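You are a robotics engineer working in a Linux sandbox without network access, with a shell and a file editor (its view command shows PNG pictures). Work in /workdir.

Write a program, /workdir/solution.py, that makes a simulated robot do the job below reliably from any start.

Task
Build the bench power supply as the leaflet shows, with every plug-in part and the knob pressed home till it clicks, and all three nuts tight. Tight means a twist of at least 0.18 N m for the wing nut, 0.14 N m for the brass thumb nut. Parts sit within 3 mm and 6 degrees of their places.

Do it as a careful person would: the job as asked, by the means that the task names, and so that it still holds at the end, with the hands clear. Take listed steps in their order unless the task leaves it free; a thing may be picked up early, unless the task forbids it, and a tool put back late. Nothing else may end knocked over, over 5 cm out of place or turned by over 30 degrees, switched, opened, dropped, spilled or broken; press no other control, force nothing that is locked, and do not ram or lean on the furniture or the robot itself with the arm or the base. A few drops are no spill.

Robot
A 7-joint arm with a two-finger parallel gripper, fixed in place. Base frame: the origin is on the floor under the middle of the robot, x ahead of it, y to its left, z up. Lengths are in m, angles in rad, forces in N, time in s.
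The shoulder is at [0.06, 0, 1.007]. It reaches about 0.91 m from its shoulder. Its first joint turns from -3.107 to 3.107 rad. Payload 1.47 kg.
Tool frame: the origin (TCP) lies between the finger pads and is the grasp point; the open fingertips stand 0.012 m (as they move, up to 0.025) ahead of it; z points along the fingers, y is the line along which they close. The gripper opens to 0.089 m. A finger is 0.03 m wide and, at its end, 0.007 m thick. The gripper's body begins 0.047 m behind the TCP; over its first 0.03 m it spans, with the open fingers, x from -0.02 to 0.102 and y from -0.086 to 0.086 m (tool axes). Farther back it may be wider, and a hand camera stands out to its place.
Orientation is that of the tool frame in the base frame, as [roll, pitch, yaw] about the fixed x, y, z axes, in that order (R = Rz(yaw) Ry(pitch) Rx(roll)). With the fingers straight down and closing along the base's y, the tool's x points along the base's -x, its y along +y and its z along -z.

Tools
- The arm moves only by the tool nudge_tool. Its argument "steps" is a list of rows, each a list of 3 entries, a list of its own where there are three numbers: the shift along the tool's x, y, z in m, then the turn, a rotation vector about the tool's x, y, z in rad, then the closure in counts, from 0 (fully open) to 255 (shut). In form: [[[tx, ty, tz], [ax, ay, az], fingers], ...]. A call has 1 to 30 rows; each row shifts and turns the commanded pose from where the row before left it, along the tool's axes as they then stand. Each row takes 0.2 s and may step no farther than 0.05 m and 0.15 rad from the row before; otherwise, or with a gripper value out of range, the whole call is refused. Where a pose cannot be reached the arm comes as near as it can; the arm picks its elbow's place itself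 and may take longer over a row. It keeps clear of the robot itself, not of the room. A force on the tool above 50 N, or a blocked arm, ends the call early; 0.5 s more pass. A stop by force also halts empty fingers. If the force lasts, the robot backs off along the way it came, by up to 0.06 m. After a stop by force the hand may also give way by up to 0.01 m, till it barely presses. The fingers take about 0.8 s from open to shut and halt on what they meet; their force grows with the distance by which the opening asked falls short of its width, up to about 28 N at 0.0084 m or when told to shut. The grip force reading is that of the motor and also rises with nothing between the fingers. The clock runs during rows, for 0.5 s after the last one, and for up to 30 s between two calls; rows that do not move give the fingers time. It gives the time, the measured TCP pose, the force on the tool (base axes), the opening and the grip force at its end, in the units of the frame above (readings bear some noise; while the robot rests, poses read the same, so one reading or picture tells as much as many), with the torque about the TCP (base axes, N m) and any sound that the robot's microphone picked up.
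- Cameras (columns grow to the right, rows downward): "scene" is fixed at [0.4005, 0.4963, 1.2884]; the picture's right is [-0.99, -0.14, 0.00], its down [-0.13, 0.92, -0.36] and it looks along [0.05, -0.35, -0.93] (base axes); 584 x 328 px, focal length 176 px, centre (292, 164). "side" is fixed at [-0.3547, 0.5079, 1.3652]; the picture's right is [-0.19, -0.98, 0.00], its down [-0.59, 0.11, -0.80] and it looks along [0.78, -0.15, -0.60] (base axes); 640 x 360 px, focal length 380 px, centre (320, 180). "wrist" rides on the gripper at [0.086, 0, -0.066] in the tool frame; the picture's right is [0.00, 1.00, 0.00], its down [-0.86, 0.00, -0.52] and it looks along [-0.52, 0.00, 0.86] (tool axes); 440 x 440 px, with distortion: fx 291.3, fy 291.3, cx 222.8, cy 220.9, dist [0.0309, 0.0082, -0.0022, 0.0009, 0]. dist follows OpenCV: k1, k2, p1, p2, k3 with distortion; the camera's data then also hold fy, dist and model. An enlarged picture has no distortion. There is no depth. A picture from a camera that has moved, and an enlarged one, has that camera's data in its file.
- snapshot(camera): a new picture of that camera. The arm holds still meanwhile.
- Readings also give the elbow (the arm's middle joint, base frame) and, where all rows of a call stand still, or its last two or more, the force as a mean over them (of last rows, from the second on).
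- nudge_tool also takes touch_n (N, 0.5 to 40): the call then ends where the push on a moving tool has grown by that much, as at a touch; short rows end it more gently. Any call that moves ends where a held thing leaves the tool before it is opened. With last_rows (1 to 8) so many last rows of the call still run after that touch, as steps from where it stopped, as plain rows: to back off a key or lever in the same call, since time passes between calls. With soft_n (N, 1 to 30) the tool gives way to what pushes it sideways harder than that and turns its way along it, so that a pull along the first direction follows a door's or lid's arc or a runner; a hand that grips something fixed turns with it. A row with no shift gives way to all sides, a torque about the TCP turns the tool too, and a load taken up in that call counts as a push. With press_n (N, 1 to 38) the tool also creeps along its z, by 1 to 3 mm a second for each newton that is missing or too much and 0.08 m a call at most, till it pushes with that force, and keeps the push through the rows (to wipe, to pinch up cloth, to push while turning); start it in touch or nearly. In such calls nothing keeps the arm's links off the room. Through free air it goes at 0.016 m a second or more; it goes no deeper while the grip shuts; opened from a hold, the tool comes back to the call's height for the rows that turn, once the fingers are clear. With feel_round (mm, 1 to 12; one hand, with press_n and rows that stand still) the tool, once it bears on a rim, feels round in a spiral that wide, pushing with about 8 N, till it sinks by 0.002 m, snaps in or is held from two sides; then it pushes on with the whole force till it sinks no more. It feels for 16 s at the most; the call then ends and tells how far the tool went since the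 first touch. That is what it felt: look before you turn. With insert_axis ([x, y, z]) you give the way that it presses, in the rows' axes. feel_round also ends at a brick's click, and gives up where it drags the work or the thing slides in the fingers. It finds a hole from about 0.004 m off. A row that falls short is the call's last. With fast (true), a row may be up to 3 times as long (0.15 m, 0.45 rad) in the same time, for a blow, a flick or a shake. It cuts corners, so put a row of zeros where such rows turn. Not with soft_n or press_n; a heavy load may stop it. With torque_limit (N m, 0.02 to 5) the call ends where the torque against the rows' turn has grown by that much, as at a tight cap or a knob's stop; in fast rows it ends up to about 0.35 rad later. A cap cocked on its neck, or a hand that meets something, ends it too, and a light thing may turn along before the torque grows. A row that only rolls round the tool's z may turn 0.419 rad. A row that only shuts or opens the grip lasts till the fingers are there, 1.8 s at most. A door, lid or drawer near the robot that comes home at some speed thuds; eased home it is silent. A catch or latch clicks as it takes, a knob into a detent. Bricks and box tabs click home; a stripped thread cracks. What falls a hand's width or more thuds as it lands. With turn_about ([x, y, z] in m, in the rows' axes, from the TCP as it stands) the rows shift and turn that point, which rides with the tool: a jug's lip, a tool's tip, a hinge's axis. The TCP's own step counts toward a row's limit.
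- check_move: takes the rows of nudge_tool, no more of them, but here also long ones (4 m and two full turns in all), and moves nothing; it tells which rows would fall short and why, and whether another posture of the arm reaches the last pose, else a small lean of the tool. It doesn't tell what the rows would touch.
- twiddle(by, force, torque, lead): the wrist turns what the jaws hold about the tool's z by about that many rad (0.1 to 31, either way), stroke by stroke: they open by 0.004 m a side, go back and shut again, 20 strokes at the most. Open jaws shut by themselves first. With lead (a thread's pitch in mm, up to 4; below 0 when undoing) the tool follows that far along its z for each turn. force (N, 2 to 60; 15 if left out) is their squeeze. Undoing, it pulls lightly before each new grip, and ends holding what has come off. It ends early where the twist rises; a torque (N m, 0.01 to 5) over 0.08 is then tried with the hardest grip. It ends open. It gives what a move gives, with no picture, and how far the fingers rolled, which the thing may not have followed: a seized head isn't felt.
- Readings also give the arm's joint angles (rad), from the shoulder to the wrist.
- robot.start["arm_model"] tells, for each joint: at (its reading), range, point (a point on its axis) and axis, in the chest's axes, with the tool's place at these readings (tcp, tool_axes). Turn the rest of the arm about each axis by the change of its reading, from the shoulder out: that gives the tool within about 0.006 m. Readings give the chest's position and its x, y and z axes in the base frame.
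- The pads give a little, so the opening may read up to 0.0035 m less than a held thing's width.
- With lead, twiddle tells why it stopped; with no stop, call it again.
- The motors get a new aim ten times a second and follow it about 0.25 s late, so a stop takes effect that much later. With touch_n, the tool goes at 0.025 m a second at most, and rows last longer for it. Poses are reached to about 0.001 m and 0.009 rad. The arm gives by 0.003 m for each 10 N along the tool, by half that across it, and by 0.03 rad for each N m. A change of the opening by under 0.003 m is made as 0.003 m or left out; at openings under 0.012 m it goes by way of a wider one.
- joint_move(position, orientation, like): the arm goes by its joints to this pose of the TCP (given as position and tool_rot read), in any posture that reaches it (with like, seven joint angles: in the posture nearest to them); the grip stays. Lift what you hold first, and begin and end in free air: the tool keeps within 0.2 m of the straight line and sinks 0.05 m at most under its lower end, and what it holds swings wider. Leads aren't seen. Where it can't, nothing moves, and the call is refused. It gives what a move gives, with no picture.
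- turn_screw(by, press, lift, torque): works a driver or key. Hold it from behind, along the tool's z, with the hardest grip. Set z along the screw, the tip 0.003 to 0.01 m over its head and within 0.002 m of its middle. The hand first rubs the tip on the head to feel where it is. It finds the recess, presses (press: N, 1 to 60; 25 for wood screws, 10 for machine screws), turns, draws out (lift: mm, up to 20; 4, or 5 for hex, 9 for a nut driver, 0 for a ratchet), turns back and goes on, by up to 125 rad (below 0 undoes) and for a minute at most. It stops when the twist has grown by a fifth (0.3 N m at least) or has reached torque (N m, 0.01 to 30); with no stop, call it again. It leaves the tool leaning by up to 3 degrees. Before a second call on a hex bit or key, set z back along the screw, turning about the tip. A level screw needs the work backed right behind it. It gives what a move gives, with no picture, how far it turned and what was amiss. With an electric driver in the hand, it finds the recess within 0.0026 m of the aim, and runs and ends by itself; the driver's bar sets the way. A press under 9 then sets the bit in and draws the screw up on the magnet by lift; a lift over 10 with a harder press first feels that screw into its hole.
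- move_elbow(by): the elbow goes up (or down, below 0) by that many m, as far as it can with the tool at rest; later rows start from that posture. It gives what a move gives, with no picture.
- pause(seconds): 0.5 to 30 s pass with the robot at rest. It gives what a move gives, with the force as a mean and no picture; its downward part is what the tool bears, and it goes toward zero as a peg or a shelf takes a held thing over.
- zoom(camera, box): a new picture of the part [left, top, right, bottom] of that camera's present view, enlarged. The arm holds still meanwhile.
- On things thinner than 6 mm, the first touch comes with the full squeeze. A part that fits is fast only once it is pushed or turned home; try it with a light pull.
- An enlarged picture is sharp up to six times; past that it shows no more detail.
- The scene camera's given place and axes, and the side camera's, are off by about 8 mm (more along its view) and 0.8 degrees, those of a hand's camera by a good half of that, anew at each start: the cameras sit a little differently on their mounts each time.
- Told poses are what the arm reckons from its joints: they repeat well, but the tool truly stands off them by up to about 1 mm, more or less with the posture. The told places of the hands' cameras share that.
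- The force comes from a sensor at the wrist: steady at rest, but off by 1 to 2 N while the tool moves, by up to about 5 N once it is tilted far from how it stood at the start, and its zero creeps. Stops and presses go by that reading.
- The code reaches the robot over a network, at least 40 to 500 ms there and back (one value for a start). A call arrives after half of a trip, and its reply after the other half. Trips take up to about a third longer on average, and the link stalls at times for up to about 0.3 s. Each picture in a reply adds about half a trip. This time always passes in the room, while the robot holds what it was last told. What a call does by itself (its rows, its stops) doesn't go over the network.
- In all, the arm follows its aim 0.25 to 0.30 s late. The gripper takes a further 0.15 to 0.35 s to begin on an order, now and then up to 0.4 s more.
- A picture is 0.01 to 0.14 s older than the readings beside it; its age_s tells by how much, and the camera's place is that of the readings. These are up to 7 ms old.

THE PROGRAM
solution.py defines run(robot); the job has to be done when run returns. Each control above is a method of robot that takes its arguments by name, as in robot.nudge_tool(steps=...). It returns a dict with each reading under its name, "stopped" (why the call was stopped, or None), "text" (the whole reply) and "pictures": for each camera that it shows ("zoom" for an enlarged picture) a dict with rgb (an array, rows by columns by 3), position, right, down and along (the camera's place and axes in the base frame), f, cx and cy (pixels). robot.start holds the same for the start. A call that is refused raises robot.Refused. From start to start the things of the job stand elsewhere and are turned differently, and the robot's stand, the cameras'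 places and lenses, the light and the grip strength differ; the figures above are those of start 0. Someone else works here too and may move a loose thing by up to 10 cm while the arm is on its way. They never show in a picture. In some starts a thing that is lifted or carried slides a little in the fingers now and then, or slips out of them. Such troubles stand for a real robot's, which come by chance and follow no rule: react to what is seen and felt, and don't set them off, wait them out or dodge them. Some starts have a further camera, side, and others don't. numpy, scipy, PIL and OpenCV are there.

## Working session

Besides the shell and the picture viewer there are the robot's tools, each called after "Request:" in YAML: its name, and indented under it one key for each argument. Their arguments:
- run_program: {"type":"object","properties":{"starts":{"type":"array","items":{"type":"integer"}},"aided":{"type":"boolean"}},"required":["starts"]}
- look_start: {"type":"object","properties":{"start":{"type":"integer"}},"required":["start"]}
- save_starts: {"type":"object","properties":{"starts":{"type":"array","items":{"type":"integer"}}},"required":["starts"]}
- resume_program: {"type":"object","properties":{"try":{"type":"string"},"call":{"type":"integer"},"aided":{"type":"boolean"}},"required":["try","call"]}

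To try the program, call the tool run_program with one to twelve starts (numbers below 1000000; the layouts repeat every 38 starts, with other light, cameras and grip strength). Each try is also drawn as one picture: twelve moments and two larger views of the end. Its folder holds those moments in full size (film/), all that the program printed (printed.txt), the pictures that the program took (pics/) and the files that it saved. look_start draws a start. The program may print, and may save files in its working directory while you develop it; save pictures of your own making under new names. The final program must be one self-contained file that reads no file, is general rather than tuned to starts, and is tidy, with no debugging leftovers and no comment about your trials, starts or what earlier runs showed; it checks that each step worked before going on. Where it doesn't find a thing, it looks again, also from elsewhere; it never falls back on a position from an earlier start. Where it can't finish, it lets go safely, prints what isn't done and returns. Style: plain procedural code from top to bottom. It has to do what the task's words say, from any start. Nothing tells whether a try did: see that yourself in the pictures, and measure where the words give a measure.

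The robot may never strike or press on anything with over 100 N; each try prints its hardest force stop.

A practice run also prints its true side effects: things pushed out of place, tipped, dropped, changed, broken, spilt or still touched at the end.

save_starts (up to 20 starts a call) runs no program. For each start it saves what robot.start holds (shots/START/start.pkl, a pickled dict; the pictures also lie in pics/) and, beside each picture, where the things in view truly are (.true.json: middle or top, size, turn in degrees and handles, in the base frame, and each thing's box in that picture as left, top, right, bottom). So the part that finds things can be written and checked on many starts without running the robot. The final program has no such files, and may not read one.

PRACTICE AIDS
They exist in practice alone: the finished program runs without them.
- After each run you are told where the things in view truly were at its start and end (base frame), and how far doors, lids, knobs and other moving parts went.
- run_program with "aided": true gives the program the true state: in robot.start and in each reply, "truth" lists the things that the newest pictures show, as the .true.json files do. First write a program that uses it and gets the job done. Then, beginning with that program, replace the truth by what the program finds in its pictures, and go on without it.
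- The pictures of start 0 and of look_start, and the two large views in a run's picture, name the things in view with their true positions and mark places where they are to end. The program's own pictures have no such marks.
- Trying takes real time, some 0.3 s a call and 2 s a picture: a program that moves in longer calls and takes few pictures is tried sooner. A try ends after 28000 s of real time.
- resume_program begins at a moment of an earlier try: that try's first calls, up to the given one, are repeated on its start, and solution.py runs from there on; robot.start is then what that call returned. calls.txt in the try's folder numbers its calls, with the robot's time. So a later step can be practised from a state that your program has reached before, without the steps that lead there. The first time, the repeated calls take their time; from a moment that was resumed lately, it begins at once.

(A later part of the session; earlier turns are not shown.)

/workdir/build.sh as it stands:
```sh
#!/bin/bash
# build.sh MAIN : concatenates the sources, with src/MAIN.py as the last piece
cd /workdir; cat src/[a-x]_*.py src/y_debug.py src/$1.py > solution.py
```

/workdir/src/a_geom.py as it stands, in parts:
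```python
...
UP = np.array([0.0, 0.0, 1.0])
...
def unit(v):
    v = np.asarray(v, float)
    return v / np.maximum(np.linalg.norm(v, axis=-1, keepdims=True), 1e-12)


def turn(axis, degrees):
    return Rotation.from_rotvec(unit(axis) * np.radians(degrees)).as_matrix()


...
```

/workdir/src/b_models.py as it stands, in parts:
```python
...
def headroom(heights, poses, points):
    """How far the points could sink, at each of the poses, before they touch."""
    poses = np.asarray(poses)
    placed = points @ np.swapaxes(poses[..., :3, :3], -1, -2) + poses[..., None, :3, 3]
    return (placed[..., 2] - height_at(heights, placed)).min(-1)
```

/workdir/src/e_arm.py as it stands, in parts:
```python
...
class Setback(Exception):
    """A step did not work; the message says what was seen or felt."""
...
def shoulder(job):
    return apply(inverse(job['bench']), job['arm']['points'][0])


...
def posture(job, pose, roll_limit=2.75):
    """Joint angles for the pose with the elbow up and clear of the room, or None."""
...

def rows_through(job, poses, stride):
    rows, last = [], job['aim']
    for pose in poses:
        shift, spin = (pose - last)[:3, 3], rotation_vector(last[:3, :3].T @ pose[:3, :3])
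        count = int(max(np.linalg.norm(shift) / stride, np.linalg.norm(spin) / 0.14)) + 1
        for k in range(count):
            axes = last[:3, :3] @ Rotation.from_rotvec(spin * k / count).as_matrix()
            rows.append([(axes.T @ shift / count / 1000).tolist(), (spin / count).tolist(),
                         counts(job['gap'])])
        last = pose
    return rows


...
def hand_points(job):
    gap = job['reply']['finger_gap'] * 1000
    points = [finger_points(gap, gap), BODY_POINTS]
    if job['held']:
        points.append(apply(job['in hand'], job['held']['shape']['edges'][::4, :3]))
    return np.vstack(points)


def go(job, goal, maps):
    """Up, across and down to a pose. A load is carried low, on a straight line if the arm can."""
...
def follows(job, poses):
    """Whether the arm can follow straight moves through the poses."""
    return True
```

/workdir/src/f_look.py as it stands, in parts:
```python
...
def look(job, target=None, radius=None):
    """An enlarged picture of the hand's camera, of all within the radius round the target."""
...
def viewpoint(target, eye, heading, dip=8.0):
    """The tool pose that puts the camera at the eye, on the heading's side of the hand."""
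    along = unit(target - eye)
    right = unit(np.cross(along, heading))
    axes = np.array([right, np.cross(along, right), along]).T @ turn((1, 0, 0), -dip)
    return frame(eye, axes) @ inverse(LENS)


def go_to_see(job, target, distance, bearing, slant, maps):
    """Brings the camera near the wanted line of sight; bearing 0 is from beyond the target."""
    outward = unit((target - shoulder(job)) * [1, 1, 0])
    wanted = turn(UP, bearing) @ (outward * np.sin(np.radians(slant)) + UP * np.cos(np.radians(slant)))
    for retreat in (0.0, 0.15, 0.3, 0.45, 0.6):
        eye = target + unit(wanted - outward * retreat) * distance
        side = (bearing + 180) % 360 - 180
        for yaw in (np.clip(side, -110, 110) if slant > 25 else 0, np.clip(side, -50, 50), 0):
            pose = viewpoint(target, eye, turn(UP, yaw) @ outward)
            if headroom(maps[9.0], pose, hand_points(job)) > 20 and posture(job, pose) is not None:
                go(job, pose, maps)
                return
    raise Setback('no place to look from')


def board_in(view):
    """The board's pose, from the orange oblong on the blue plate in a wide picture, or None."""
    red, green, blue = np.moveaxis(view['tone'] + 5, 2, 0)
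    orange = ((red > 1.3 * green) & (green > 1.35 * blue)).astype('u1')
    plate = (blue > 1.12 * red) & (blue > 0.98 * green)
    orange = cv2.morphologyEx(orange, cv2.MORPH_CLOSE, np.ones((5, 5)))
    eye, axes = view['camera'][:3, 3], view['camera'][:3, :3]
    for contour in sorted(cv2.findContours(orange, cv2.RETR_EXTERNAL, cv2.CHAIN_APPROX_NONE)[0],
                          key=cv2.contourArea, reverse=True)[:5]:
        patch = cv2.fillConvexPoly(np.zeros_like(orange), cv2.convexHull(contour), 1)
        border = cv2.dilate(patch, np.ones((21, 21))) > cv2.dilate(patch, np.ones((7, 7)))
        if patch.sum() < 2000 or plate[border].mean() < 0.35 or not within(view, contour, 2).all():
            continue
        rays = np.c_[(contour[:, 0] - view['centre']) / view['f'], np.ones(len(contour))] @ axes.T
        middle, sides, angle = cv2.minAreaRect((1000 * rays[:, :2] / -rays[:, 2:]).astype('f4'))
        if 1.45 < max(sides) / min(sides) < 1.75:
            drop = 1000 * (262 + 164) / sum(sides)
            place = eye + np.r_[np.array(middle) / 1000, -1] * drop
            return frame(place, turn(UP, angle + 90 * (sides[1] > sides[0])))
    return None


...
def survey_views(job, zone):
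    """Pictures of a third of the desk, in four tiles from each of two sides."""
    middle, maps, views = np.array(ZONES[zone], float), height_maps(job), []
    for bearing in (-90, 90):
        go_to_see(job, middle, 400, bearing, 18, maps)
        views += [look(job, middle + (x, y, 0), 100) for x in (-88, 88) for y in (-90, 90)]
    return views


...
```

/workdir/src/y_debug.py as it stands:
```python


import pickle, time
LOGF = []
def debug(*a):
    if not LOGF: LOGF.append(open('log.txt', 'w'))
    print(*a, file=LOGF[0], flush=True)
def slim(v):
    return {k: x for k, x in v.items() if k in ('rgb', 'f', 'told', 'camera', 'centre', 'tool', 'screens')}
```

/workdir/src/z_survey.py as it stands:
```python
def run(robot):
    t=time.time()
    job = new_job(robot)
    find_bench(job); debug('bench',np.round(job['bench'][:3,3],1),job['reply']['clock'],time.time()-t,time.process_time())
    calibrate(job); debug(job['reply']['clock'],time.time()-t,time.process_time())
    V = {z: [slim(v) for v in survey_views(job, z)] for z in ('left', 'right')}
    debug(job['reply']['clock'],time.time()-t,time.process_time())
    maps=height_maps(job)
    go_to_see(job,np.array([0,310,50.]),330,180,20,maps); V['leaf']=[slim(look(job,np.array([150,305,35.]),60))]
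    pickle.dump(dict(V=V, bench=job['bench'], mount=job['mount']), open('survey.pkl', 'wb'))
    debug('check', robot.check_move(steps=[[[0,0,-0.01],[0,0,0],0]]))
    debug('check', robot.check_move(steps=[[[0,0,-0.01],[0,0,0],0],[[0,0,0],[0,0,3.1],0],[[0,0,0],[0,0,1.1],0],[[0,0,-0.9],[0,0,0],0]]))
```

```bash
cd /workdir && cat tmp/tile.py && P=runs/009_start0/pics && python3 tmp/tile.py tmp/t.png 5 0.8 $P/022_zoom.png $P/023_zoom.png $P/024_zoom.png $P/025_zoom.png $P/027_zoom.png $P/028_zoom.png $P/029_zoom.png $P/030_zoom.png $P/033_zoom.png $P/034_zoom.png $P/035_zoom.png $P/036_zoom.png $P/038_zoom.png $P/039_zoom.png $P/040_zoom.png $P/041_zoom.png $P/044_zoom.png $P/003_zoom.png $P/009_zoom.png $P/019_zoom.png
```

```text
import sys,cv2,numpy as np
# usage: tile.py out ncols scale files...
out=sys.argv[1]; n=int(sys.argv[2]); sc=float(sys.argv[3]); fs=sys.argv[4:]
ims=[cv2.imread(f) for f in fs]
ims=[cv2.resize(i,None,fx=sc,fy=sc,interpolation=cv2.INTER_CUBIC if sc>1 else cv2.INTER_AREA) for i in ims]
h=max(i.shape[0] for i in ims); w=max(i.shape[1] for i in ims)
o=np.zeros((h*((len(ims)+n-1)//n),w*n,3),np.uint8)
for k,(i,f) in enumerate(zip(ims,fs)):
    i=i.copy(); cv2.putText(i,f.split('/')[-1][:-4],(3,12),0,0.4,(0,255,255),1)
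    o[k//n*h:k//n*h+i.shape[0],k%n*w:k%n*w+i.shape[1]]=i
cv2.imwrite(out,o)
```

View /workdir/tmp/t.png

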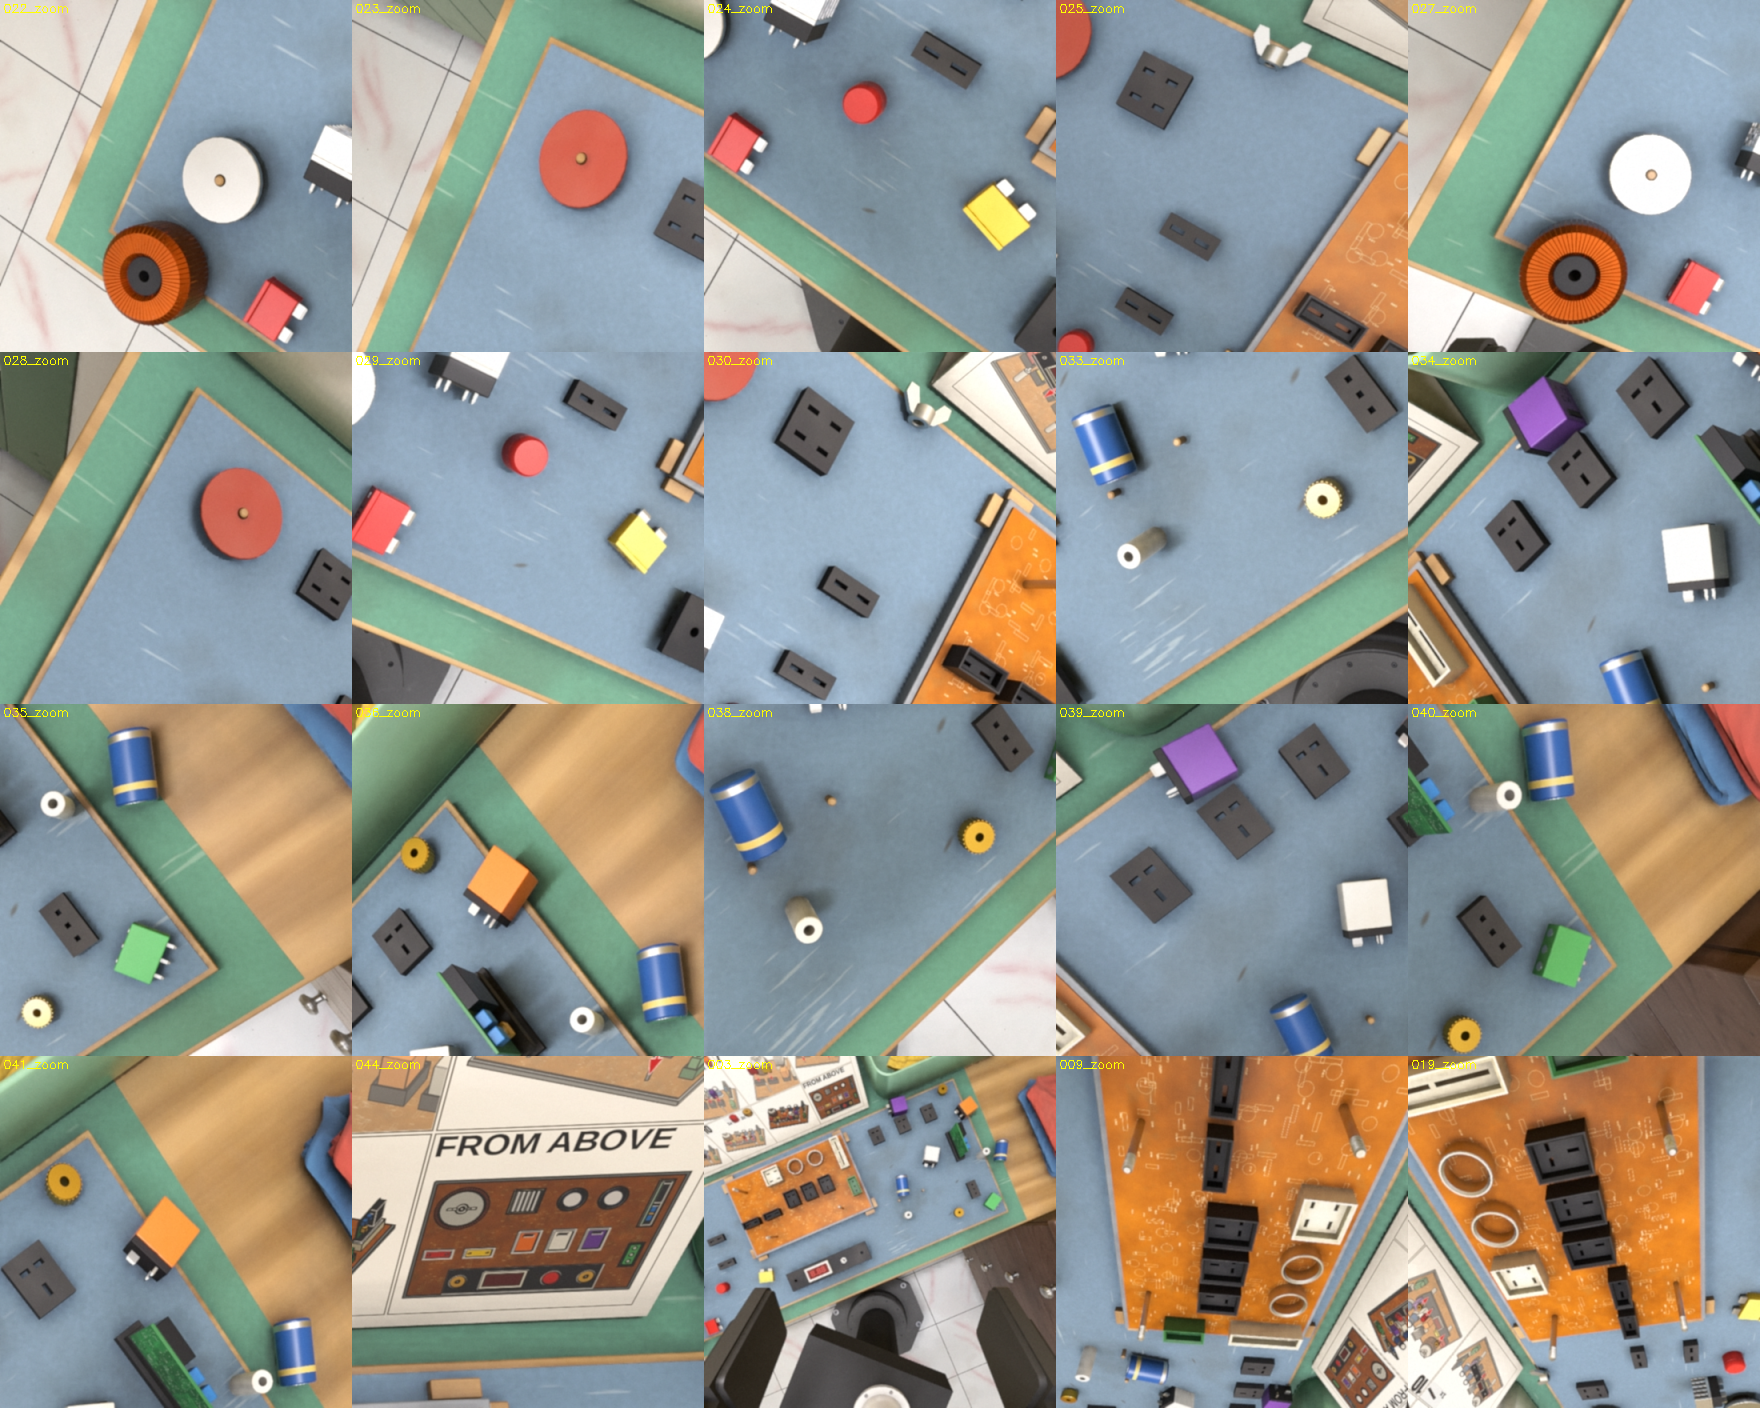

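```bash
cd /workdir && python3 - <<'E'
import re
s=open('src/f_look.py').read()
old=s[s.index("def go_to_see"):s.index("def board_in")]
new='''def go_to_see(job, target, distance, bearing, slant, maps, heading=None):
    """Brings the camera near the wanted line of sight; bearing 0 is from beyond the target."""
    outward = unit((target - shoulder(job)) * [1, 1, 0])
    wanted = turn(UP, bearing) @ (outward * np.sin(np.radians(slant)) + UP * np.cos(np.radians(slant)))
    side = (bearing + 180) % 360 - 180
    headings = [turn(UP, yaw) @ outward
                for yaw in (np.clip(side, -110, 110) if slant > 25 else 0, np.clip(side, -50, 50), 0)]
    for retreat in (0.0, 0.15, 0.3, 0.45, 0.6):
        eye = target + unit(wanted - outward * retreat) * distance
        for ahead in headings if heading is None else [heading, *headings]:
            pose = viewpoint(target, eye, ahead)
            if headroom(maps[9.0], pose, hand_points(job)) > 20 and posture(job, pose) is not None:
                go(job, pose, maps)
                return
    raise Setback('no place to look from')


'''
s=s.replace(old,new)
s=s.replace("""        go_to_see(job, middle, 400, bearing, 18, maps)
        views += [look(job, middle + (x, y, 0), 100) for x in (-88, 88) for y in (-90, 90)]""","""        go_to_see(job, middle, 420, bearing, 17, maps, heading=(0, 1, 0))
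        views += [look(job, middle + (x, y, 0), 108) for x in (-92, 92) for y in (-92, 92)]""")
open('src/f_look.py','w').write(s)
s=open('src/e_arm.py').read()
s=s.replace('''    """Whether the arm can follow straight moves through the poses."""
    return True''','''    """Whether the arm can follow straight moves through the poses."""
    poses = poses[::-1][::len(poses) // 14 + 1][::-1]
    rows = rows_through(job, poses, 1000.0, 3.0)
    return 'would fall short' not in job['robot'].check_move(steps=rows)''')
s=s.replace("def rows_through(job, poses, stride):","def rows_through(job, poses, stride, sweep=0.14):").replace("np.linalg.norm(spin) / 0.14))","np.linalg.norm(spin) / sweep))")
open('src/e_arm.py','w').write(s)
s=open('src/z_survey.py').read()
s=s[:s.index("    debug('check'")]
open('src/z_survey.py','w').write(s)
E
./build.sh z_survey
```

```text
(no output)
```

Request:
run_program:
  starts: [1,2,3,4,5,6,7,8,9,10]

```text
start 1: the program ran to its end; ended at 39 s after 41 calls; force stops 0; side effects: none; picture: runs/010_start1/film.png
truly, at the start (base frame, m): red rubber pad middle [0.162, 0.685, 0.762], turned -45.0 degrees; copper ring transformer middle [0.095, 0.645, 0.765], turned -56.0 degrees; steel clamp disc middle [0.035, 0.558, 0.764], turned -45.0 degrees; white spacer middle [0.464, 0.232, 0.768], turned 34.0 degrees; white spacer middle [0.623, 0.121, 0.768], turned -65.0 degrees; black meter panel middle [0.254, 0.296, 0.77], turned -45.0 degrees; wing nut middle [0.148, 0.492, 0.757], turned -48.0 degrees; orange plug-in relay middle [0.5, 0.123, 0.761], turned -57.0 degrees; white plug-in relay middle [0.642, 0.072, 0.75], turned -107.0 degrees; purple plug-in relay middle [0.434, 0.192, 0.761], turned -107.0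 degrees; red blade fuse middle [0.049, 0.477, 0.756], turned 156.0 degrees; yellow blade fuse middle [0.148, 0.573, 0.756], turned 122.0 degrees; finned rectifier middle [0.104, 0.436, 0.765], turned 45.0 degrees; green regulator card middle [0.59, 0.144, 0.782], turned -45.0 degrees; green terminal block middle [0.411, 0.133, 0.757], turned 27.0 degrees; blue can capacitor middle [0.522, 0.0, 0.763], turned 47.0 degrees
truly, at the end (base frame, m): red rubber pad middle [0.162, 0.685, 0.762], turned -45.0 degrees; copper ring transformer middle [0.095, 0.645, 0.765], turned -56.0 degrees; steel clamp disc middle [0.035, 0.558, 0.764], turned -45.0 degrees; white spacer middle [0.464, 0.232, 0.768], turned 34.0 degrees; white spacer middle [0.623, 0.121, 0.768], turned -65.0 degrees; black meter panel middle [0.254, 0.296, 0.77], turned -45.0 degrees; wing nut middle [0.148, 0.492, 0.757], turned -48.0 degrees; orange plug-in relay middle [0.5, 0.123, 0.761], turned -57.0 degrees; white plug-in relay middle [0.642, 0.072, 0.75], turned -107.0 degrees; purple plug-in relay middle [0.434, 0.192, 0.761], turned -107.0 degrees; red blade fuse middle [0.049, 0.477, 0.756], turned 156.0 degrees; yellow blade fuse middle [0.148, 0.573, 0.756], turned 122.0 degrees; finned rectifier middle [0.104, 0.436, 0.765], turned 45.0 degrees; green regulator card middle [0.59, 0.144, 0.782], turned -45.0 degrees; green terminal block middle [0.411, 0.133, 0.757], turned 27.0 degrees; blue can capacitor middle [0.522, 0.0, 0.763], turned 47.0 degrees

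start 2: the program ran to its end; ended at 37 s after 42 calls; force stops 0; side effects: none; picture: runs/010_start2/film.png
truly, at the start (base frame, m): red rubber pad middle [0.197, 0.721, 0.762], turned -45.0 degrees; copper ring transformer middle [0.134, 0.657, 0.765], turned -45.0 degrees; steel clamp disc middle [0.07, 0.593, 0.764], turned -45.0 degrees; white spacer middle [0.472, 0.093, 0.768], turned 8.0 degrees; white spacer middle [0.622, 0.076, 0.757], turned -119.0 degrees; black meter panel middle [0.289, 0.332, 0.77], turned -45.0 degrees; wing nut middle [0.237, 0.563, 0.757], turned 141.0 degrees; orange plug-in relay middle [0.573, 0.148, 0.761], turned -138.0 degrees; white plug-in relay middle [0.632, 0.267, 0.761], turned 34.0 degrees; purple plug-in relay middle [0.609, 0.368, 0.761], turned 53.0 degrees; red blade fuse middle [0.283, 0.598, 0.756], turned -98.0 degrees; yellow blade fuse middle [0.199, 0.591, 0.756], turned -121.0 degrees; finned rectifier middle [0.301, 0.65, 0.765], turned 80.0 degrees; green regulator card middle [0.625, 0.18, 0.782], turned -45.0 degrees; green terminal block middle [0.663, 0.149, 0.757], turned -35.0 degrees; blue can capacitor middle [0.414, 0.161, 0.763], turned 21.0 degrees
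truly, at the end (base frame, m): red rubber pad middle [0.197, 0.721, 0.762], turned -45.0 degrees; copper ring transformer middle [0.134, 0.657, 0.765], turned -45.0 degrees; steel clamp disc middle [0.07, 0.593, 0.764], turned -45.0 degrees; white spacer middle [0.472, 0.093, 0.768], turned 8.0 degrees; white spacer middle [0.622, 0.076, 0.757], turned -119.0 degrees; black meter panel middle [0.289, 0.332, 0.77], turned -45.0 degrees; wing nut middle [0.237, 0.563, 0.757], turned 141.0 degrees; orange plug-in relay middle [0.573, 0.148, 0.761], turned -138.0 degrees; white plug-in relay middle [0.632, 0.267, 0.761], turned 34.0 degrees; purple plug-in relay middle [0.609, 0.368, 0.761], turned 53.0 degrees; red blade fuse middle [0.283, 0.598, 0.756], turned -98.0 degrees; yellow blade fuse middle [0.199, 0.591, 0.756], turned -121.0 degrees; finned rectifier middle [0.301, 0.65, 0.765], turned 80.0 degrees; green regulator card middle [0.625, 0.18, 0.782], turned -45.0 degrees; green terminal block middle [0.663, 0.149, 0.757], turned -35.0 degrees; blue can capacitor middle [0.414, 0.161, 0.763], turned 21.0 degrees

start 3: the program crashed; ended at 19 s after 16 calls; force stops 0; side effects: none; picture: runs/010_start3/film.png
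truly, at the start (base frame, m): red rubber pad middle [0.268, 0.65, 0.762], turned -45.0 degrees; copper ring transformer middle [0.192, 0.595, 0.765], turned 116.0 degrees; steel clamp disc middle [0.141, 0.523, 0.764], turned -45.0 degrees; white spacer middle [0.808, 0.145, 0.768], turned 55.0 degrees; white spacer middle [0.743, 0.152, 0.768], turned 140.0 degrees; black meter panel middle [0.36, 0.261, 0.77], turned -45.0 degrees; wing nut middle [0.373, 0.579, 0.757], turned -56.0 degrees; orange plug-in relay middle [0.616, 0.074, 0.761], turned 16.0 degrees; white plug-in relay middle [0.633, 0.202, 0.761], turned -173.0 degrees; purple plug-in relay middle [0.764, 0.211, 0.761], turned 134.0 degrees; red blade fuse middle [0.17, 0.45, 0.756], turned -93.0 degrees; yellow blade fuse middle [0.206, 0.463, 0.756], turned 141.0 degrees; finned rectifier middle [0.247, 0.531, 0.765], turned 29.0 degrees; green regulator card middle [0.696, 0.109, 0.782], turned -45.0 degrees; green terminal block middle [0.783, 0.087, 0.746], turned 66.0 degrees; blue can capacitor middle [0.504, 0.064, 0.763], turned 122.0 degrees
truly, at the end (base frame, m): red rubber pad middle [0.268, 0.65, 0.762], turned -45.0 degrees; copper ring transformer middle [0.192, 0.595, 0.765], turned 116.0 degrees; steel clamp disc middle [0.141, 0.523, 0.764], turned -45.0 degrees; white spacer middle [0.808, 0.145, 0.768], turned 55.0 degrees; white spacer middle [0.743, 0.152, 0.768], turned 140.0 degrees; black meter panel middle [0.36, 0.261, 0.77], turned -45.0 degrees; wing nut middle [0.373, 0.579, 0.757], turned -56.0 degrees; orange plug-in relay middle [0.616, 0.074, 0.761], turned 16.0 degrees; white plug-in relay middle [0.633, 0.202, 0.761], turned -173.0 degrees; purple plug-in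 relay middle [0.764, 0.211, 0.761], turned 134.0 degrees; red blade fuse middle [0.17, 0.45, 0.756], turned -93.0 degrees; yellow blade fuse middle [0.206, 0.463, 0.756], turned 141.0 degrees; finned rectifier middle [0.247, 0.531, 0.765], turned 29.0 degrees; green regulator card middle [0.696, 0.109, 0.782], turned -45.0 degrees; green terminal block middle [0.783, 0.087, 0.746], turned 66.0 degrees; blue can capacitor middle [0.504, 0.064, 0.763], turned 122.0 degrees
Traceback (most recent call last):
  File "solution.py", line 900, in run
    calibrate(job); debug(job['reply']['clock'],time.time()-t,time.process_time())
    ~~~~~~~~~^^^^^
  File "solution.py", line 865, in calibrate
    raise Setback('the views of the board do not agree')
<run_path>.Setback: the views of the board do not agree

start 4: the program ran to its end; ended at 44 s after 40 calls; force stops 0; side effects: none; picture: runs/010_start4/film.png
truly, at the start (base frame, m): red rubber pad middle [0.549, 0.27, 0.762], turned -90.0 degrees; copper ring transformer middle [0.454, 0.227, 0.765], turned -115.0 degrees; steel clamp disc middle [0.369, 0.27, 0.764], turned -90.0 degrees; white spacer middle [0.296, -0.348, 0.768], turned -166.0 degrees; white spacer middle [0.452, -0.338, 0.768], turned -172.0 degrees; black meter panel middle [0.339, -0.07, 0.77], turned -90.0 degrees; wing nut middle [0.359, 0.195, 0.759], turned -90.0 degrees; orange plug-in relay middle [0.521, -0.467, 0.761], turned -81.0 degrees; white plug-in relay middle [0.516, -0.335, 0.761], turned -4.0 degrees; purple plug-in relay middle [0.588, -0.282, 0.761], turned -93.0 degrees; red blade fuse middle [0.588, 0.118, 0.756], turned -170.0 degrees; yellow blade fuse middle [0.593, 0.189, 0.756], turned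 -158.0 degrees; finned rectifier middle [0.363, 0.111, 0.765], turned -18.0 degrees; green regulator card middle [0.469, -0.415, 0.782], turned -90.0 degrees; green terminal block middle [0.392, -0.503, 0.746], turned 69.0 degrees; blue can capacitor middle [0.526, -0.246, 0.763], turned 22.0 degrees
truly, at the end (base frame, m): red rubber pad middle [0.549, 0.27, 0.762], turned -90.0 degrees; copper ring transformer middle [0.454, 0.227, 0.765], turned -115.0 degrees; steel clamp disc middle [0.369, 0.27, 0.764], turned -90.0 degrees; white spacer middle [0.296, -0.348, 0.768], turned -166.0 degrees; white spacer middle [0.452, -0.338, 0.768], turned -172.0 degrees; black meter panel middle [0.339, -0.07, 0.77], turned -90.0 degrees; wing nut middle [0.359, 0.195, 0.759], turned -90.0 degrees; orange plug-in relay middle [0.521, -0.467, 0.761], turned -81.0 degrees; white plug-in relay middle [0.516, -0.335, 0.761], turned -4.0 degrees; purple plug-in relay middle [0.588, -0.282, 0.761], turned -93.0 degrees; red blade fuse middle [0.588, 0.118, 0.756], turned -170.0 degrees; yellow blade fuse middle [0.593, 0.189, 0.756], turned -158.0 degrees; finned rectifier middle [0.363, 0.111, 0.765], turned -18.0 degrees; green regulator card middle [0.469, -0.415, 0.782], turned -90.0 degrees; green terminal block middle [0.392, -0.503, 0.746], turned 69.0 degrees; blue can capacitor middle [0.526, -0.246, 0.763], turned 22.0 degrees

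start 5: the program crashed; ended at 31 s after 20 calls; force stops 0; side effects: none; picture: runs/010_start5/film.png
truly, at the start (base frame, m): red rubber pad middle [0.233, 0.685, 0.762], turned -45.0 degrees; copper ring transformer middle [0.124, 0.669, 0.764], turned -87.0 degrees; steel clamp disc middle [0.105, 0.558, 0.764], turned -45.0 degrees; white spacer middle [0.428, 0.156, 0.768], turned 106.0 degrees; white spacer middle [0.614, 0.107, 0.768], turned 32.0 degrees; black meter panel middle [0.325, 0.296, 0.77], turned -45.0 degrees; wing nut middle [0.32, 0.567, 0.757], turned 82.0 degrees; orange plug-in relay middle [0.717, 0.102, 0.756], turned -36.0 degrees; white plug-in relay middle [0.56, 0.157, 0.761], turned 8.0 degrees; purple plug-in relay middle [0.498, 0.039, 0.757], turned -130.0 degrees; red blade fuse middle [0.283, 0.582, 0.756], turned 48.0 degrees; yellow blade fuse middle [0.192, 0.541, 0.756], turned 78.0 degrees; finned rectifier middle [0.333, 0.644, 0.765], turned 49.0 degrees; green regulator card middle [0.66, 0.144, 0.782], turned -45.0 degrees; green terminal block middle [0.494, 0.144, 0.757], turned 49.0 degrees; blue can capacitor middle [0.597, 0.244, 0.764], turned -116.0 degrees
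truly, at the end (base frame, m): red rubber pad middle [0.233, 0.685, 0.762], turned -45.0 degrees; copper ring transformer middle [0.124, 0.669, 0.764], turned -87.0 degrees; steel clamp disc middle [0.105, 0.558, 0.764], turned -45.0 degrees; white spacer middle [0.428, 0.156, 0.768], turned 106.0 degrees; white spacer middle [0.614, 0.107, 0.768], turned 32.0 degrees; black meter panel middle [0.325, 0.296, 0.77], turned -45.0 degrees; wing nut middle [0.32, 0.567, 0.757], turned 82.0 degrees; orange plug-in relay middle [0.717, 0.102, 0.756], turned -36.0 degrees; white plug-in relay middle [0.56, 0.157, 0.761], turned 8.0 degrees; purple plug-in relay middle [0.498, 0.039, 0.757], turned -130.0 degrees; red blade fuse middle [0.283, 0.582, 0.756], turned 48.0 degrees; yellow blade fuse middle [0.192, 0.541, 0.756], turned 78.0 degrees; finned rectifier middle [0.333, 0.644, 0.765], turned 49.0 degrees; green regulator card middle [0.66, 0.144, 0.782], turned -45.0 degrees; green terminal block middle [0.494, 0.144, 0.757], turned 49.0 degrees; blue can capacitor middle [0.597, 0.244, 0.764], turned -116.0 degrees
Traceback (most recent call last):
  File "solution.py", line 900, in run
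    calibrate(job); debug(job['reply']['clock'],time.time()-t,time.process_time())
    ~~~~~~~~~^^^^^
  File "solution.py", line 865, in calibrate
    raise Setback('the views of the board do not agree')
<run_path>.Setback: the views of the board do not agree

start 6: the program crashed; ended at 24 s after 16 calls; force stops 0; side effects: none; picture: runs/010_start6/film.png
truly, at the start (base frame, m): red rubber pad middle [0.499, 0.32, 0.762], turned -90.0 degrees; copper ring transformer middle [0.411, 0.353, 0.765], turned 22.0 degrees; steel clamp disc middle [0.319, 0.32, 0.764], turned -90.0 degrees; white spacer middle [0.226, -0.38, 0.746], turned 89.0 degrees; white spacer middle [0.395, -0.252, 0.768], turned -78.0 degrees; black meter panel middle [0.289, -0.02, 0.77], turned -90.0 degrees; orange plug-in relay middle [0.281, -0.324, 0.761], turned 156.0 degrees; white plug-in relay middle [0.54, -0.254, 0.761], turned 163.0 degrees; purple plug-in relay middle [0.506, -0.207, 0.774], turned -107.0 degrees; red blade fuse middle [0.506, 0.277, 0.758], turned -170.0 degrees; yellow blade fuse middle [0.393, 0.224, 0.756], turned 123.0 degrees; finned rectifier middle [0.308, 0.135, 0.765], turned 14.0 degrees; green regulator card middle [0.419, -0.365, 0.782], turned -90.0 degrees; green terminal block middle [0.402, -0.288, 0.757], turned 19.0 degrees; blue can capacitor middle [0.442, -0.247, 0.764], turned -65.0 degrees; blue can capacitor middle [0.292, -0.411, 0.764], turned 107.0 degrees
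truly, at the end (base frame, m): red rubber pad middle [0.499, 0.32, 0.762], turned -90.0 degrees; copper ring transformer middle [0.411, 0.353, 0.765], turned 22.0 degrees; steel clamp disc middle [0.319, 0.32, 0.764], turned -90.0 degrees; white spacer middle [0.226, -0.38, 0.746], turned 89.0 degrees; white spacer middle [0.395, -0.252, 0.768], turned -78.0 degrees; black meter panel middle [0.289, -0.02, 0.77], turned -90.0 degrees; wing nut middle [0.547, 0.254, 0.757], turned 68.0 degrees; orange plug-in relay middle [0.281, -0.324, 0.761], turned 156.0 degrees; white plug-in relay middle [0.54, -0.254, 0.761], turned 163.0 degrees; purple plug-in relay middle [0.506, -0.207, 0.774], turned -107.0 degrees; red blade fuse middle [0.506, 0.277, 0.758], turned -170.0 degrees; yellow blade fuse middle [0.393, 0.224, 0.756], turned 123.0 degrees; finned rectifier middle [0.308, 0.135, 0.765], turned 14.0 degrees; green regulator card middle [0.419, -0.365, 0.782], turned -90.0 degrees; green terminal block middle [0.402, -0.288, 0.757], turned 19.0 degrees; blue can capacitor middle [0.442, -0.247, 0.764], turned -65.0 degrees
Traceback (most recent call last):
  File "solution.py", line 900, in run
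    calibrate(job); debug(job['reply']['clock'],time.time()-t,time.process_time())
    ~~~~~~~~~^^^^^
  File "solution.py", line 865, in calibrate
    raise Setback('the views of the board do not agree')
<run_path>.Setback: the views of the board do not agree

start 7: the program ran to its end; ended at 41 s after 37 calls; force stops 0; side effects: none; picture: runs/010_start7/film.png
truly, at the start (base frame, m): red rubber pad middle [0.549, 0.27, 0.762], turned -90.0 degrees; copper ring transformer middle [0.454, 0.31, 0.765], turned -131.0 degrees; steel clamp disc middle [0.369, 0.27, 0.764], turned -90.0 degrees; white spacer middle [0.514, -0.26, 0.768], turned 46.0 degrees; white spacer middle [0.406, -0.479, 0.757], turned -177.0 degrees; black meter panel middle [0.339, -0.07, 0.77], turned -90.0 degrees; wing nut middle [0.369, 0.219, 0.757], turned 36.0 degrees; orange plug-in relay middle [0.488, -0.504, 0.75], turned -79.0 degrees; white plug-in relay middle [0.358, -0.385, 0.761], turned -176.0 degrees; purple plug-in relay middle [0.315, -0.278, 0.761], turned -54.0 degrees; red blade fuse middle [0.43, 0.178, 0.756], turned -111.0 degrees; yellow blade fuse middle [0.353, 0.125, 0.756], turned 121.0 degrees; finned rectifier middle [0.545, 0.156, 0.765], turned -18.0 degrees; green regulator card middle [0.469, -0.415, 0.782], turned -90.0 degrees; green terminal block middle [0.576, -0.482, 0.752], turned -90.0 degrees; blue can capacitor middle [0.37, -0.276, 0.764], turned 154.0 degrees
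truly, at the end (base frame, m): red rubber pad middle [0.549, 0.27, 0.762], turned -90.0 degrees; copper ring transformer middle [0.454, 0.31, 0.765], turned -131.0 degrees; steel clamp disc middle [0.369, 0.27, 0.764], turned -90.0 degrees; white spacer middle [0.514, -0.26, 0.768], turned 46.0 degrees; white spacer middle [0.406, -0.479, 0.757], turned -177.0 degrees; black meter panel middle [0.339, -0.07, 0.77], turned -90.0 degrees; orange plug-in relay middle [0.488, -0.504, 0.75], turned -79.0 degrees; white plug-in relay middle [0.358, -0.385, 0.761], turned -176.0 degrees; purple plug-in relay middle [0.315, -0.278, 0.761], turned -54.0 degrees; red blade fuse middle [0.43, 0.178, 0.756], turned -111.0 degrees; yellow blade fuse middle [0.353, 0.125, 0.756], turned 121.0 degrees; finned rectifier middle [0.545, 0.156, 0.765], turned -18.0 degrees; green regulator card middle [0.469, -0.415, 0.782], turned -90.0 degrees; green terminal block middle [0.576, -0.482, 0.752], turned -90.0 degrees; blue can capacitor middle [0.37, -0.276, 0.764], turned 154.0 degrees; blue can capacitor middle [0.456, -0.363, 0.764], turned 60.0 degrees

start 8: the program crashed; ended at 18 s after 16 calls; force stops 0; side effects: none; picture: runs/010_start8/film.png
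truly, at the start (base frame, m): red rubber pad middle [0.339, 0.65, 0.762], turned -45.0 degrees; copper ring transformer middle [0.275, 0.586, 0.765], turned -45.0 degrees; steel clamp disc middle [0.211, 0.523, 0.764], turned -45.0 degrees; white spacer middle [0.583, 0.18, 0.768], turned -124.0 degrees; white spacer middle [0.594, 0.082, 0.768], turned 175.0 degrees; black meter panel middle [0.431, 0.261, 0.77], turned -45.0 degrees; wing nut middle [0.332, 0.336, 0.758], turned -39.0 degrees; orange plug-in relay middle [0.711, -0.01, 0.761], turned -163.0 degrees; white plug-in relay middle [0.73, 0.2, 0.761], turned -70.0 degrees; purple plug-in relay middle [0.724, 0.272, 0.774], turned -45.0 degrees; red blade fuse middle [0.408, 0.626, 0.756], turned -45.0 degrees; yellow blade fuse middle [0.289, 0.519, 0.756], turned -48.0 degrees; finned rectifier middle [0.438, 0.577, 0.765], turned 33.0 degrees; green regulator card middle [0.767, 0.109, 0.782], turned -45.0 degrees; green terminal block middle [0.786, 0.026, 0.746], turned -133.0 degrees; blue can capacitor middle [0.671, 0.218, 0.772], turned -45.0 degrees
truly, at the end (base frame, m): red rubber pad middle [0.339, 0.65, 0.762], turned -45.0 degrees; copper ring transformer middle [0.275, 0.586, 0.765], turned -45.0 degrees; steel clamp disc middle [0.211, 0.523, 0.764], turned -45.0 degrees; white spacer middle [0.583, 0.18, 0.768], turned -124.0 degrees; white spacer middle [0.594, 0.082, 0.768], turned 175.0 degrees; black meter panel middle [0.431, 0.261, 0.77], turned -45.0 degrees; wing nut middle [0.332, 0.336, 0.758], turned -39.0 degrees; orange plug-in relay middle [0.711, -0.01, 0.761], turned -163.0 degrees; white plug-in relay middle [0.73, 0.2, 0.761], turned -70.0 degrees; purple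 plug-in relay middle [0.724, 0.272, 0.774], turned -45.0 degrees; red blade fuse middle [0.408, 0.626, 0.756], turned -45.0 degrees; yellow blade fuse middle [0.289, 0.519, 0.756], turned -48.0 degrees; finned rectifier middle [0.438, 0.577, 0.765], turned 33.0 degrees; green regulator card middle [0.767, 0.109, 0.782], turned -45.0 degrees; green terminal block middle [0.786, 0.026, 0.746], turned -133.0 degrees; blue can capacitor middle [0.671, 0.218, 0.772], turned -45.0 degrees
Traceback (most recent call last):
  File "solution.py", line 900, in run
    calibrate(job); debug(job['reply']['clock'],time.time()-t,time.process_time())
    ~~~~~~~~~^^^^^
  File "solution.py", line 865, in calibrate
    raise Setback('the views of the board do not agree')
<run_path>.Setback: the views of the board do not agree

start 9: the program ran to its end; ended at 50 s after 42 calls; force stops 0; side effects: none; picture: runs/010_start9/film.png
truly, at the start (base frame, m): red rubber pad middle [0.268, 0.721, 0.762], turned -45.0 degrees; copper ring transformer middle [0.187, 0.667, 0.765], turned -117.0 degrees; steel clamp disc middle [0.141, 0.593, 0.764], turned -45.0 degrees; white spacer middle [0.461, 0.127, 0.746], turned -43.0 degrees; white spacer middle [0.614, 0.165, 0.768], turned -67.0 degrees; black meter panel middle [0.36, 0.332, 0.77], turned -45.0 degrees; wing nut middle [0.292, 0.468, 0.758], turned -86.0 degrees; orange plug-in relay middle [0.702, 0.125, 0.761], turned -35.0 degrees; white plug-in relay middle [0.75, 0.131, 0.755], turned -52.0 degrees; purple plug-in relay middle [0.623, 0.364, 0.761], turned 10.0 degrees; red blade fuse middle [0.172, 0.552, 0.756], turned 99.0 degrees; yellow blade fuse middle [0.354, 0.649, 0.756], turned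 66.0 degrees; finned rectifier middle [0.382, 0.611, 0.765], turned 30.0 degrees; green regulator card middle [0.696, 0.18, 0.782], turned -45.0 degrees; green terminal block middle [0.672, 0.207, 0.757], turned 28.0 degrees; blue can capacitor middle [0.508, 0.242, 0.763], turned 40.0 degrees
truly, at the end (base frame, m): red rubber pad middle [0.268, 0.721, 0.762], turned -45.0 degrees; copper ring transformer middle [0.187, 0.667, 0.765], turned -117.0 degrees; steel clamp disc middle [0.141, 0.593, 0.764], turned -45.0 degrees; white spacer middle [0.461, 0.127, 0.746], turned -43.0 degrees; white spacer middle [0.614, 0.165, 0.768], turned -67.0 degrees; black meter panel middle [0.36, 0.332, 0.77], turned -45.0 degrees; wing nut middle [0.292, 0.468, 0.758], turned -86.0 degrees; orange plug-in relay middle [0.702, 0.125, 0.761], turned -35.0 degrees; white plug-in relay middle [0.75, 0.131, 0.755], turned -52.0 degrees; purple plug-in relay middle [0.623, 0.364, 0.761], turned 10.0 degrees; red blade fuse middle [0.172, 0.552, 0.756], turned 99.0 degrees; yellow blade fuse middle [0.354, 0.649, 0.756], turned 66.0 degrees; finned rectifier middle [0.382, 0.611, 0.765], turned 30.0 degrees; green regulator card middle [0.696, 0.18, 0.782], turned -45.0 degrees; green terminal block middle [0.672, 0.207, 0.757], turned 28.0 degrees; blue can capacitor middle [0.508, 0.242, 0.763], turned 40.0 degrees

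start 10: the program ran to its end; ended at 51 s after 42 calls; force stops 0; side effects: none; picture: runs/010_start10/film.png
truly, at the start (base frame, m): red rubber pad middle [0.162, 0.756, 0.762], turned -45.0 degrees; copper ring transformer middle [0.055, 0.73, 0.765], turned -168.0 degrees; steel clamp disc middle [0.035, 0.629, 0.764], turned -45.0 degrees; white spacer middle [0.486, 0.358, 0.768], turned -79.0 degrees; white spacer middle [0.607, 0.141, 0.757], turned 28.0 degrees; black meter panel middle [0.254, 0.367, 0.77], turned -45.0 degrees; wing nut middle [0.169, 0.501, 0.757], turned 117.0 degrees; orange plug-in relay middle [0.517, 0.275, 0.761], turned -148.0 degrees; white plug-in relay middle [0.665, 0.185, 0.755], turned -59.0 degrees; purple plug-in relay middle [0.425, 0.265, 0.761], turned 134.0 degrees; red blade fuse middle [0.172, 0.658, 0.756], turned -70.0 degrees; yellow blade fuse middle [0.134, 0.47, 0.756], turned -149.0 degrees; finned rectifier middle [0.251, 0.667, 0.765], turned 38.0 degrees; green regulator card middle [0.59, 0.215, 0.782], turned -45.0 degrees; green terminal block middle [0.658, 0.241, 0.757], turned 78.0 degrees; blue can capacitor middle [0.462, 0.332, 0.764], turned 80.0 degrees
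truly, at the end (base frame, m): red rubber pad middle [0.162, 0.756, 0.762], turned -45.0 degrees; copper ring transformer middle [0.055, 0.73, 0.765], turned -168.0 degrees; steel clamp disc middle [0.035, 0.629, 0.764], turned -45.0 degrees; white spacer middle [0.486, 0.358, 0.768], turned -79.0 degrees; white spacer middle [0.607, 0.141, 0.757], turned 28.0 degrees; black meter panel middle [0.254, 0.367, 0.77], turned -45.0 degrees; wing nut middle [0.169, 0.501, 0.757], turned 117.0 degrees; orange plug-in relay middle [0.517, 0.275, 0.761], turned -148.0 degrees; white plug-in relay middle [0.665, 0.185, 0.755], turned -59.0 degrees; purple plug-in relay middle [0.425, 0.265, 0.761], turned 134.0 degrees; red blade fuse middle [0.172, 0.658, 0.756], turned -70.0 degrees; yellow blade fuse middle [0.134, 0.47, 0.756], turned -149.0 degrees; finned rectifier middle [0.251, 0.667, 0.765], turned 38.0 degrees; green regulator card middle [0.59, 0.215, 0.782], turned -45.0 degrees; green terminal block middle [0.658, 0.241, 0.757], turned 78.0 degrees; blue can capacitor middle [0.462, 0.332, 0.764], turned 80.0 degrees
```

```bash
cd /workdir; for d in runs/01*_start*; do echo $d; cat $d/log.txt | head -5; done
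```

```text
runs/010_start1
bench [256.  296.9 744.7] 9.1 14.247576713562012 1.744046679
calibrate [0.72 0.8  0.84 0.79 0.84 0.32] [ 2.18  2.33 -4.39] [ 0.23 -0.46  0.44] [254.51 297.49 749.86] [  0.11  -0.05 -45.21]
22.0 30.546281814575195 2.660145004
36.2 51.10552525520325 3.118873952
runs/010_start10
bench [252.2 364.4 751.5] 11.2 18.428648233413696 1.820940951
calibrate [0.75 0.8  0.79 0.83 0.75 0.6 ] [-0.38 -4.48  0.92] [-0.1   0.08 -0.76] [255.14 367.05 751.44] [ -0.19  -0.27 -44.68]
28.4 40.81239199638367 3.092540359
46.3 72.25138926506042 3.603103898
runs/010_start2
bench [289.3 329.9 748.5] 9.8 13.498587846755981 2.274033342
calibrate [0.66 0.85 0.8  0.85 0.88 0.8 ] [-4.33  0.01 -1.32] [ 0.26  0.65 -0.29] [290.68 330.97 751.38] [-5.000e-02 -4.000e-02 -4.454e+01]
22.7 29.37935447692871 3.241739954
34.5 49.028542041778564 3.695395821
runs/010_start3
bench [361.6 265.9 764.2] 5.4 8.24806809425354 1.954978257
calibrate [0.68 0.36 0.44 0.49 0.35 0.4 ] [ 3.71 -4.62  1.42] [-0.59 -0.44  0.48] [359.14 267.01 761.93] [  0.31  -0.2  -45.75]
runs/010_start4
bench [341.9 -72.5 753.1] 7.5 10.059453964233398 1.552408003
calibrate [0.72 0.82 0.85 0.79 0.87 0.81] [-0.19  1.13  3.86] [-0.32  0.1  -0.34] [338.27 -71.24 751.39] [-7.000e-02  4.000e-02 -8.973e+01]
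22.6 27.775574445724487 2.589891564
39.8 56.054198026657104 3.09073466
runs/010_start5
bench [323.2 301.9 747.2] 11.8 16.620373964309692 1.849714775
calibrate [0.46 0.36 0.37 0.72 0.85 0.46] [ 1.82 -0.93 -0.96] [-0.16 -0.21  0.66] [323.09 300.32 747.86] [  0.13  -0.39 -45.34]
runs/010_start6
bench [287.1 -21.4 739.9] 6.4 11.090688943862915 2.056168066
calibrate [0.81 0.39 0.47 0.4  0.45 0.38] [ 2.89 -6.3   1.54] [-0.64 -0.43  0.52] [287.42 -19.86 742.91] [ -0.62   1.21 -90.45]
runs/010_start7
bench [343.7 -72.1 749.1] 4.2 8.306840896606445 1.698108347
calibrate [0.6  0.83 0.86 0.62 0.89 0.81] [-3.44  1.68 -2.9 ] [-0.05  0.52 -0.19] [339.15 -73.45 751.96] [ -0.09   0.11 -88.94]
19.3 28.821236848831177 2.806754092
36.6 61.57971715927124 3.294280876
runs/010_start8
bench [432.8 267.9 754.8] 5.1 8.691403150558472 1.694418396
calibrate [0.68 0.39 0.42 0.74 0.4  0.29] [-0.93 -3.34  1.33] [-0.48  0.23  1.34] [427.66 269.35 747.73] [  0.86   0.16 -46.68]
runs/010_start9
bench [361.8 329.3 755.6] 10.9 18.545371532440186 2.356985053
calibrate [0.68 0.82 0.87 0.81 0.88 0.76] [-2.14 -0.18  4.42] [ 0.05 -0.18 -0.  ] [358.25 332.25 751.25] [ -0.     0.06 -45.23]
27.8 41.15070986747742 3.550718628
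46.1 73.19535851478577 3.963872246
```

```bash
cd /workdir && cat runs/010_start3/pics/007_zoom.json; echo; F=""; for s in 3 5 6 8 1; do F="$F $(ls runs/010_start$s/pics/*zoom.png | sed -n '2p;3p;4p;6p;8p')"; done; python3 tmp/tile.py tmp/t.png 5 0.7 $F
```

```text
{"position": [0.4763, 0.3806, 1.0673], "right": [0.6764, -0.7366, 0.0023], "down": [-0.7291, -0.6691, 0.1435], "along": [-0.1042, -0.0987, -0.9897], "f": 506.4, "cx": 222.4, "cy": 291.6, "age_s": 0.04}
```

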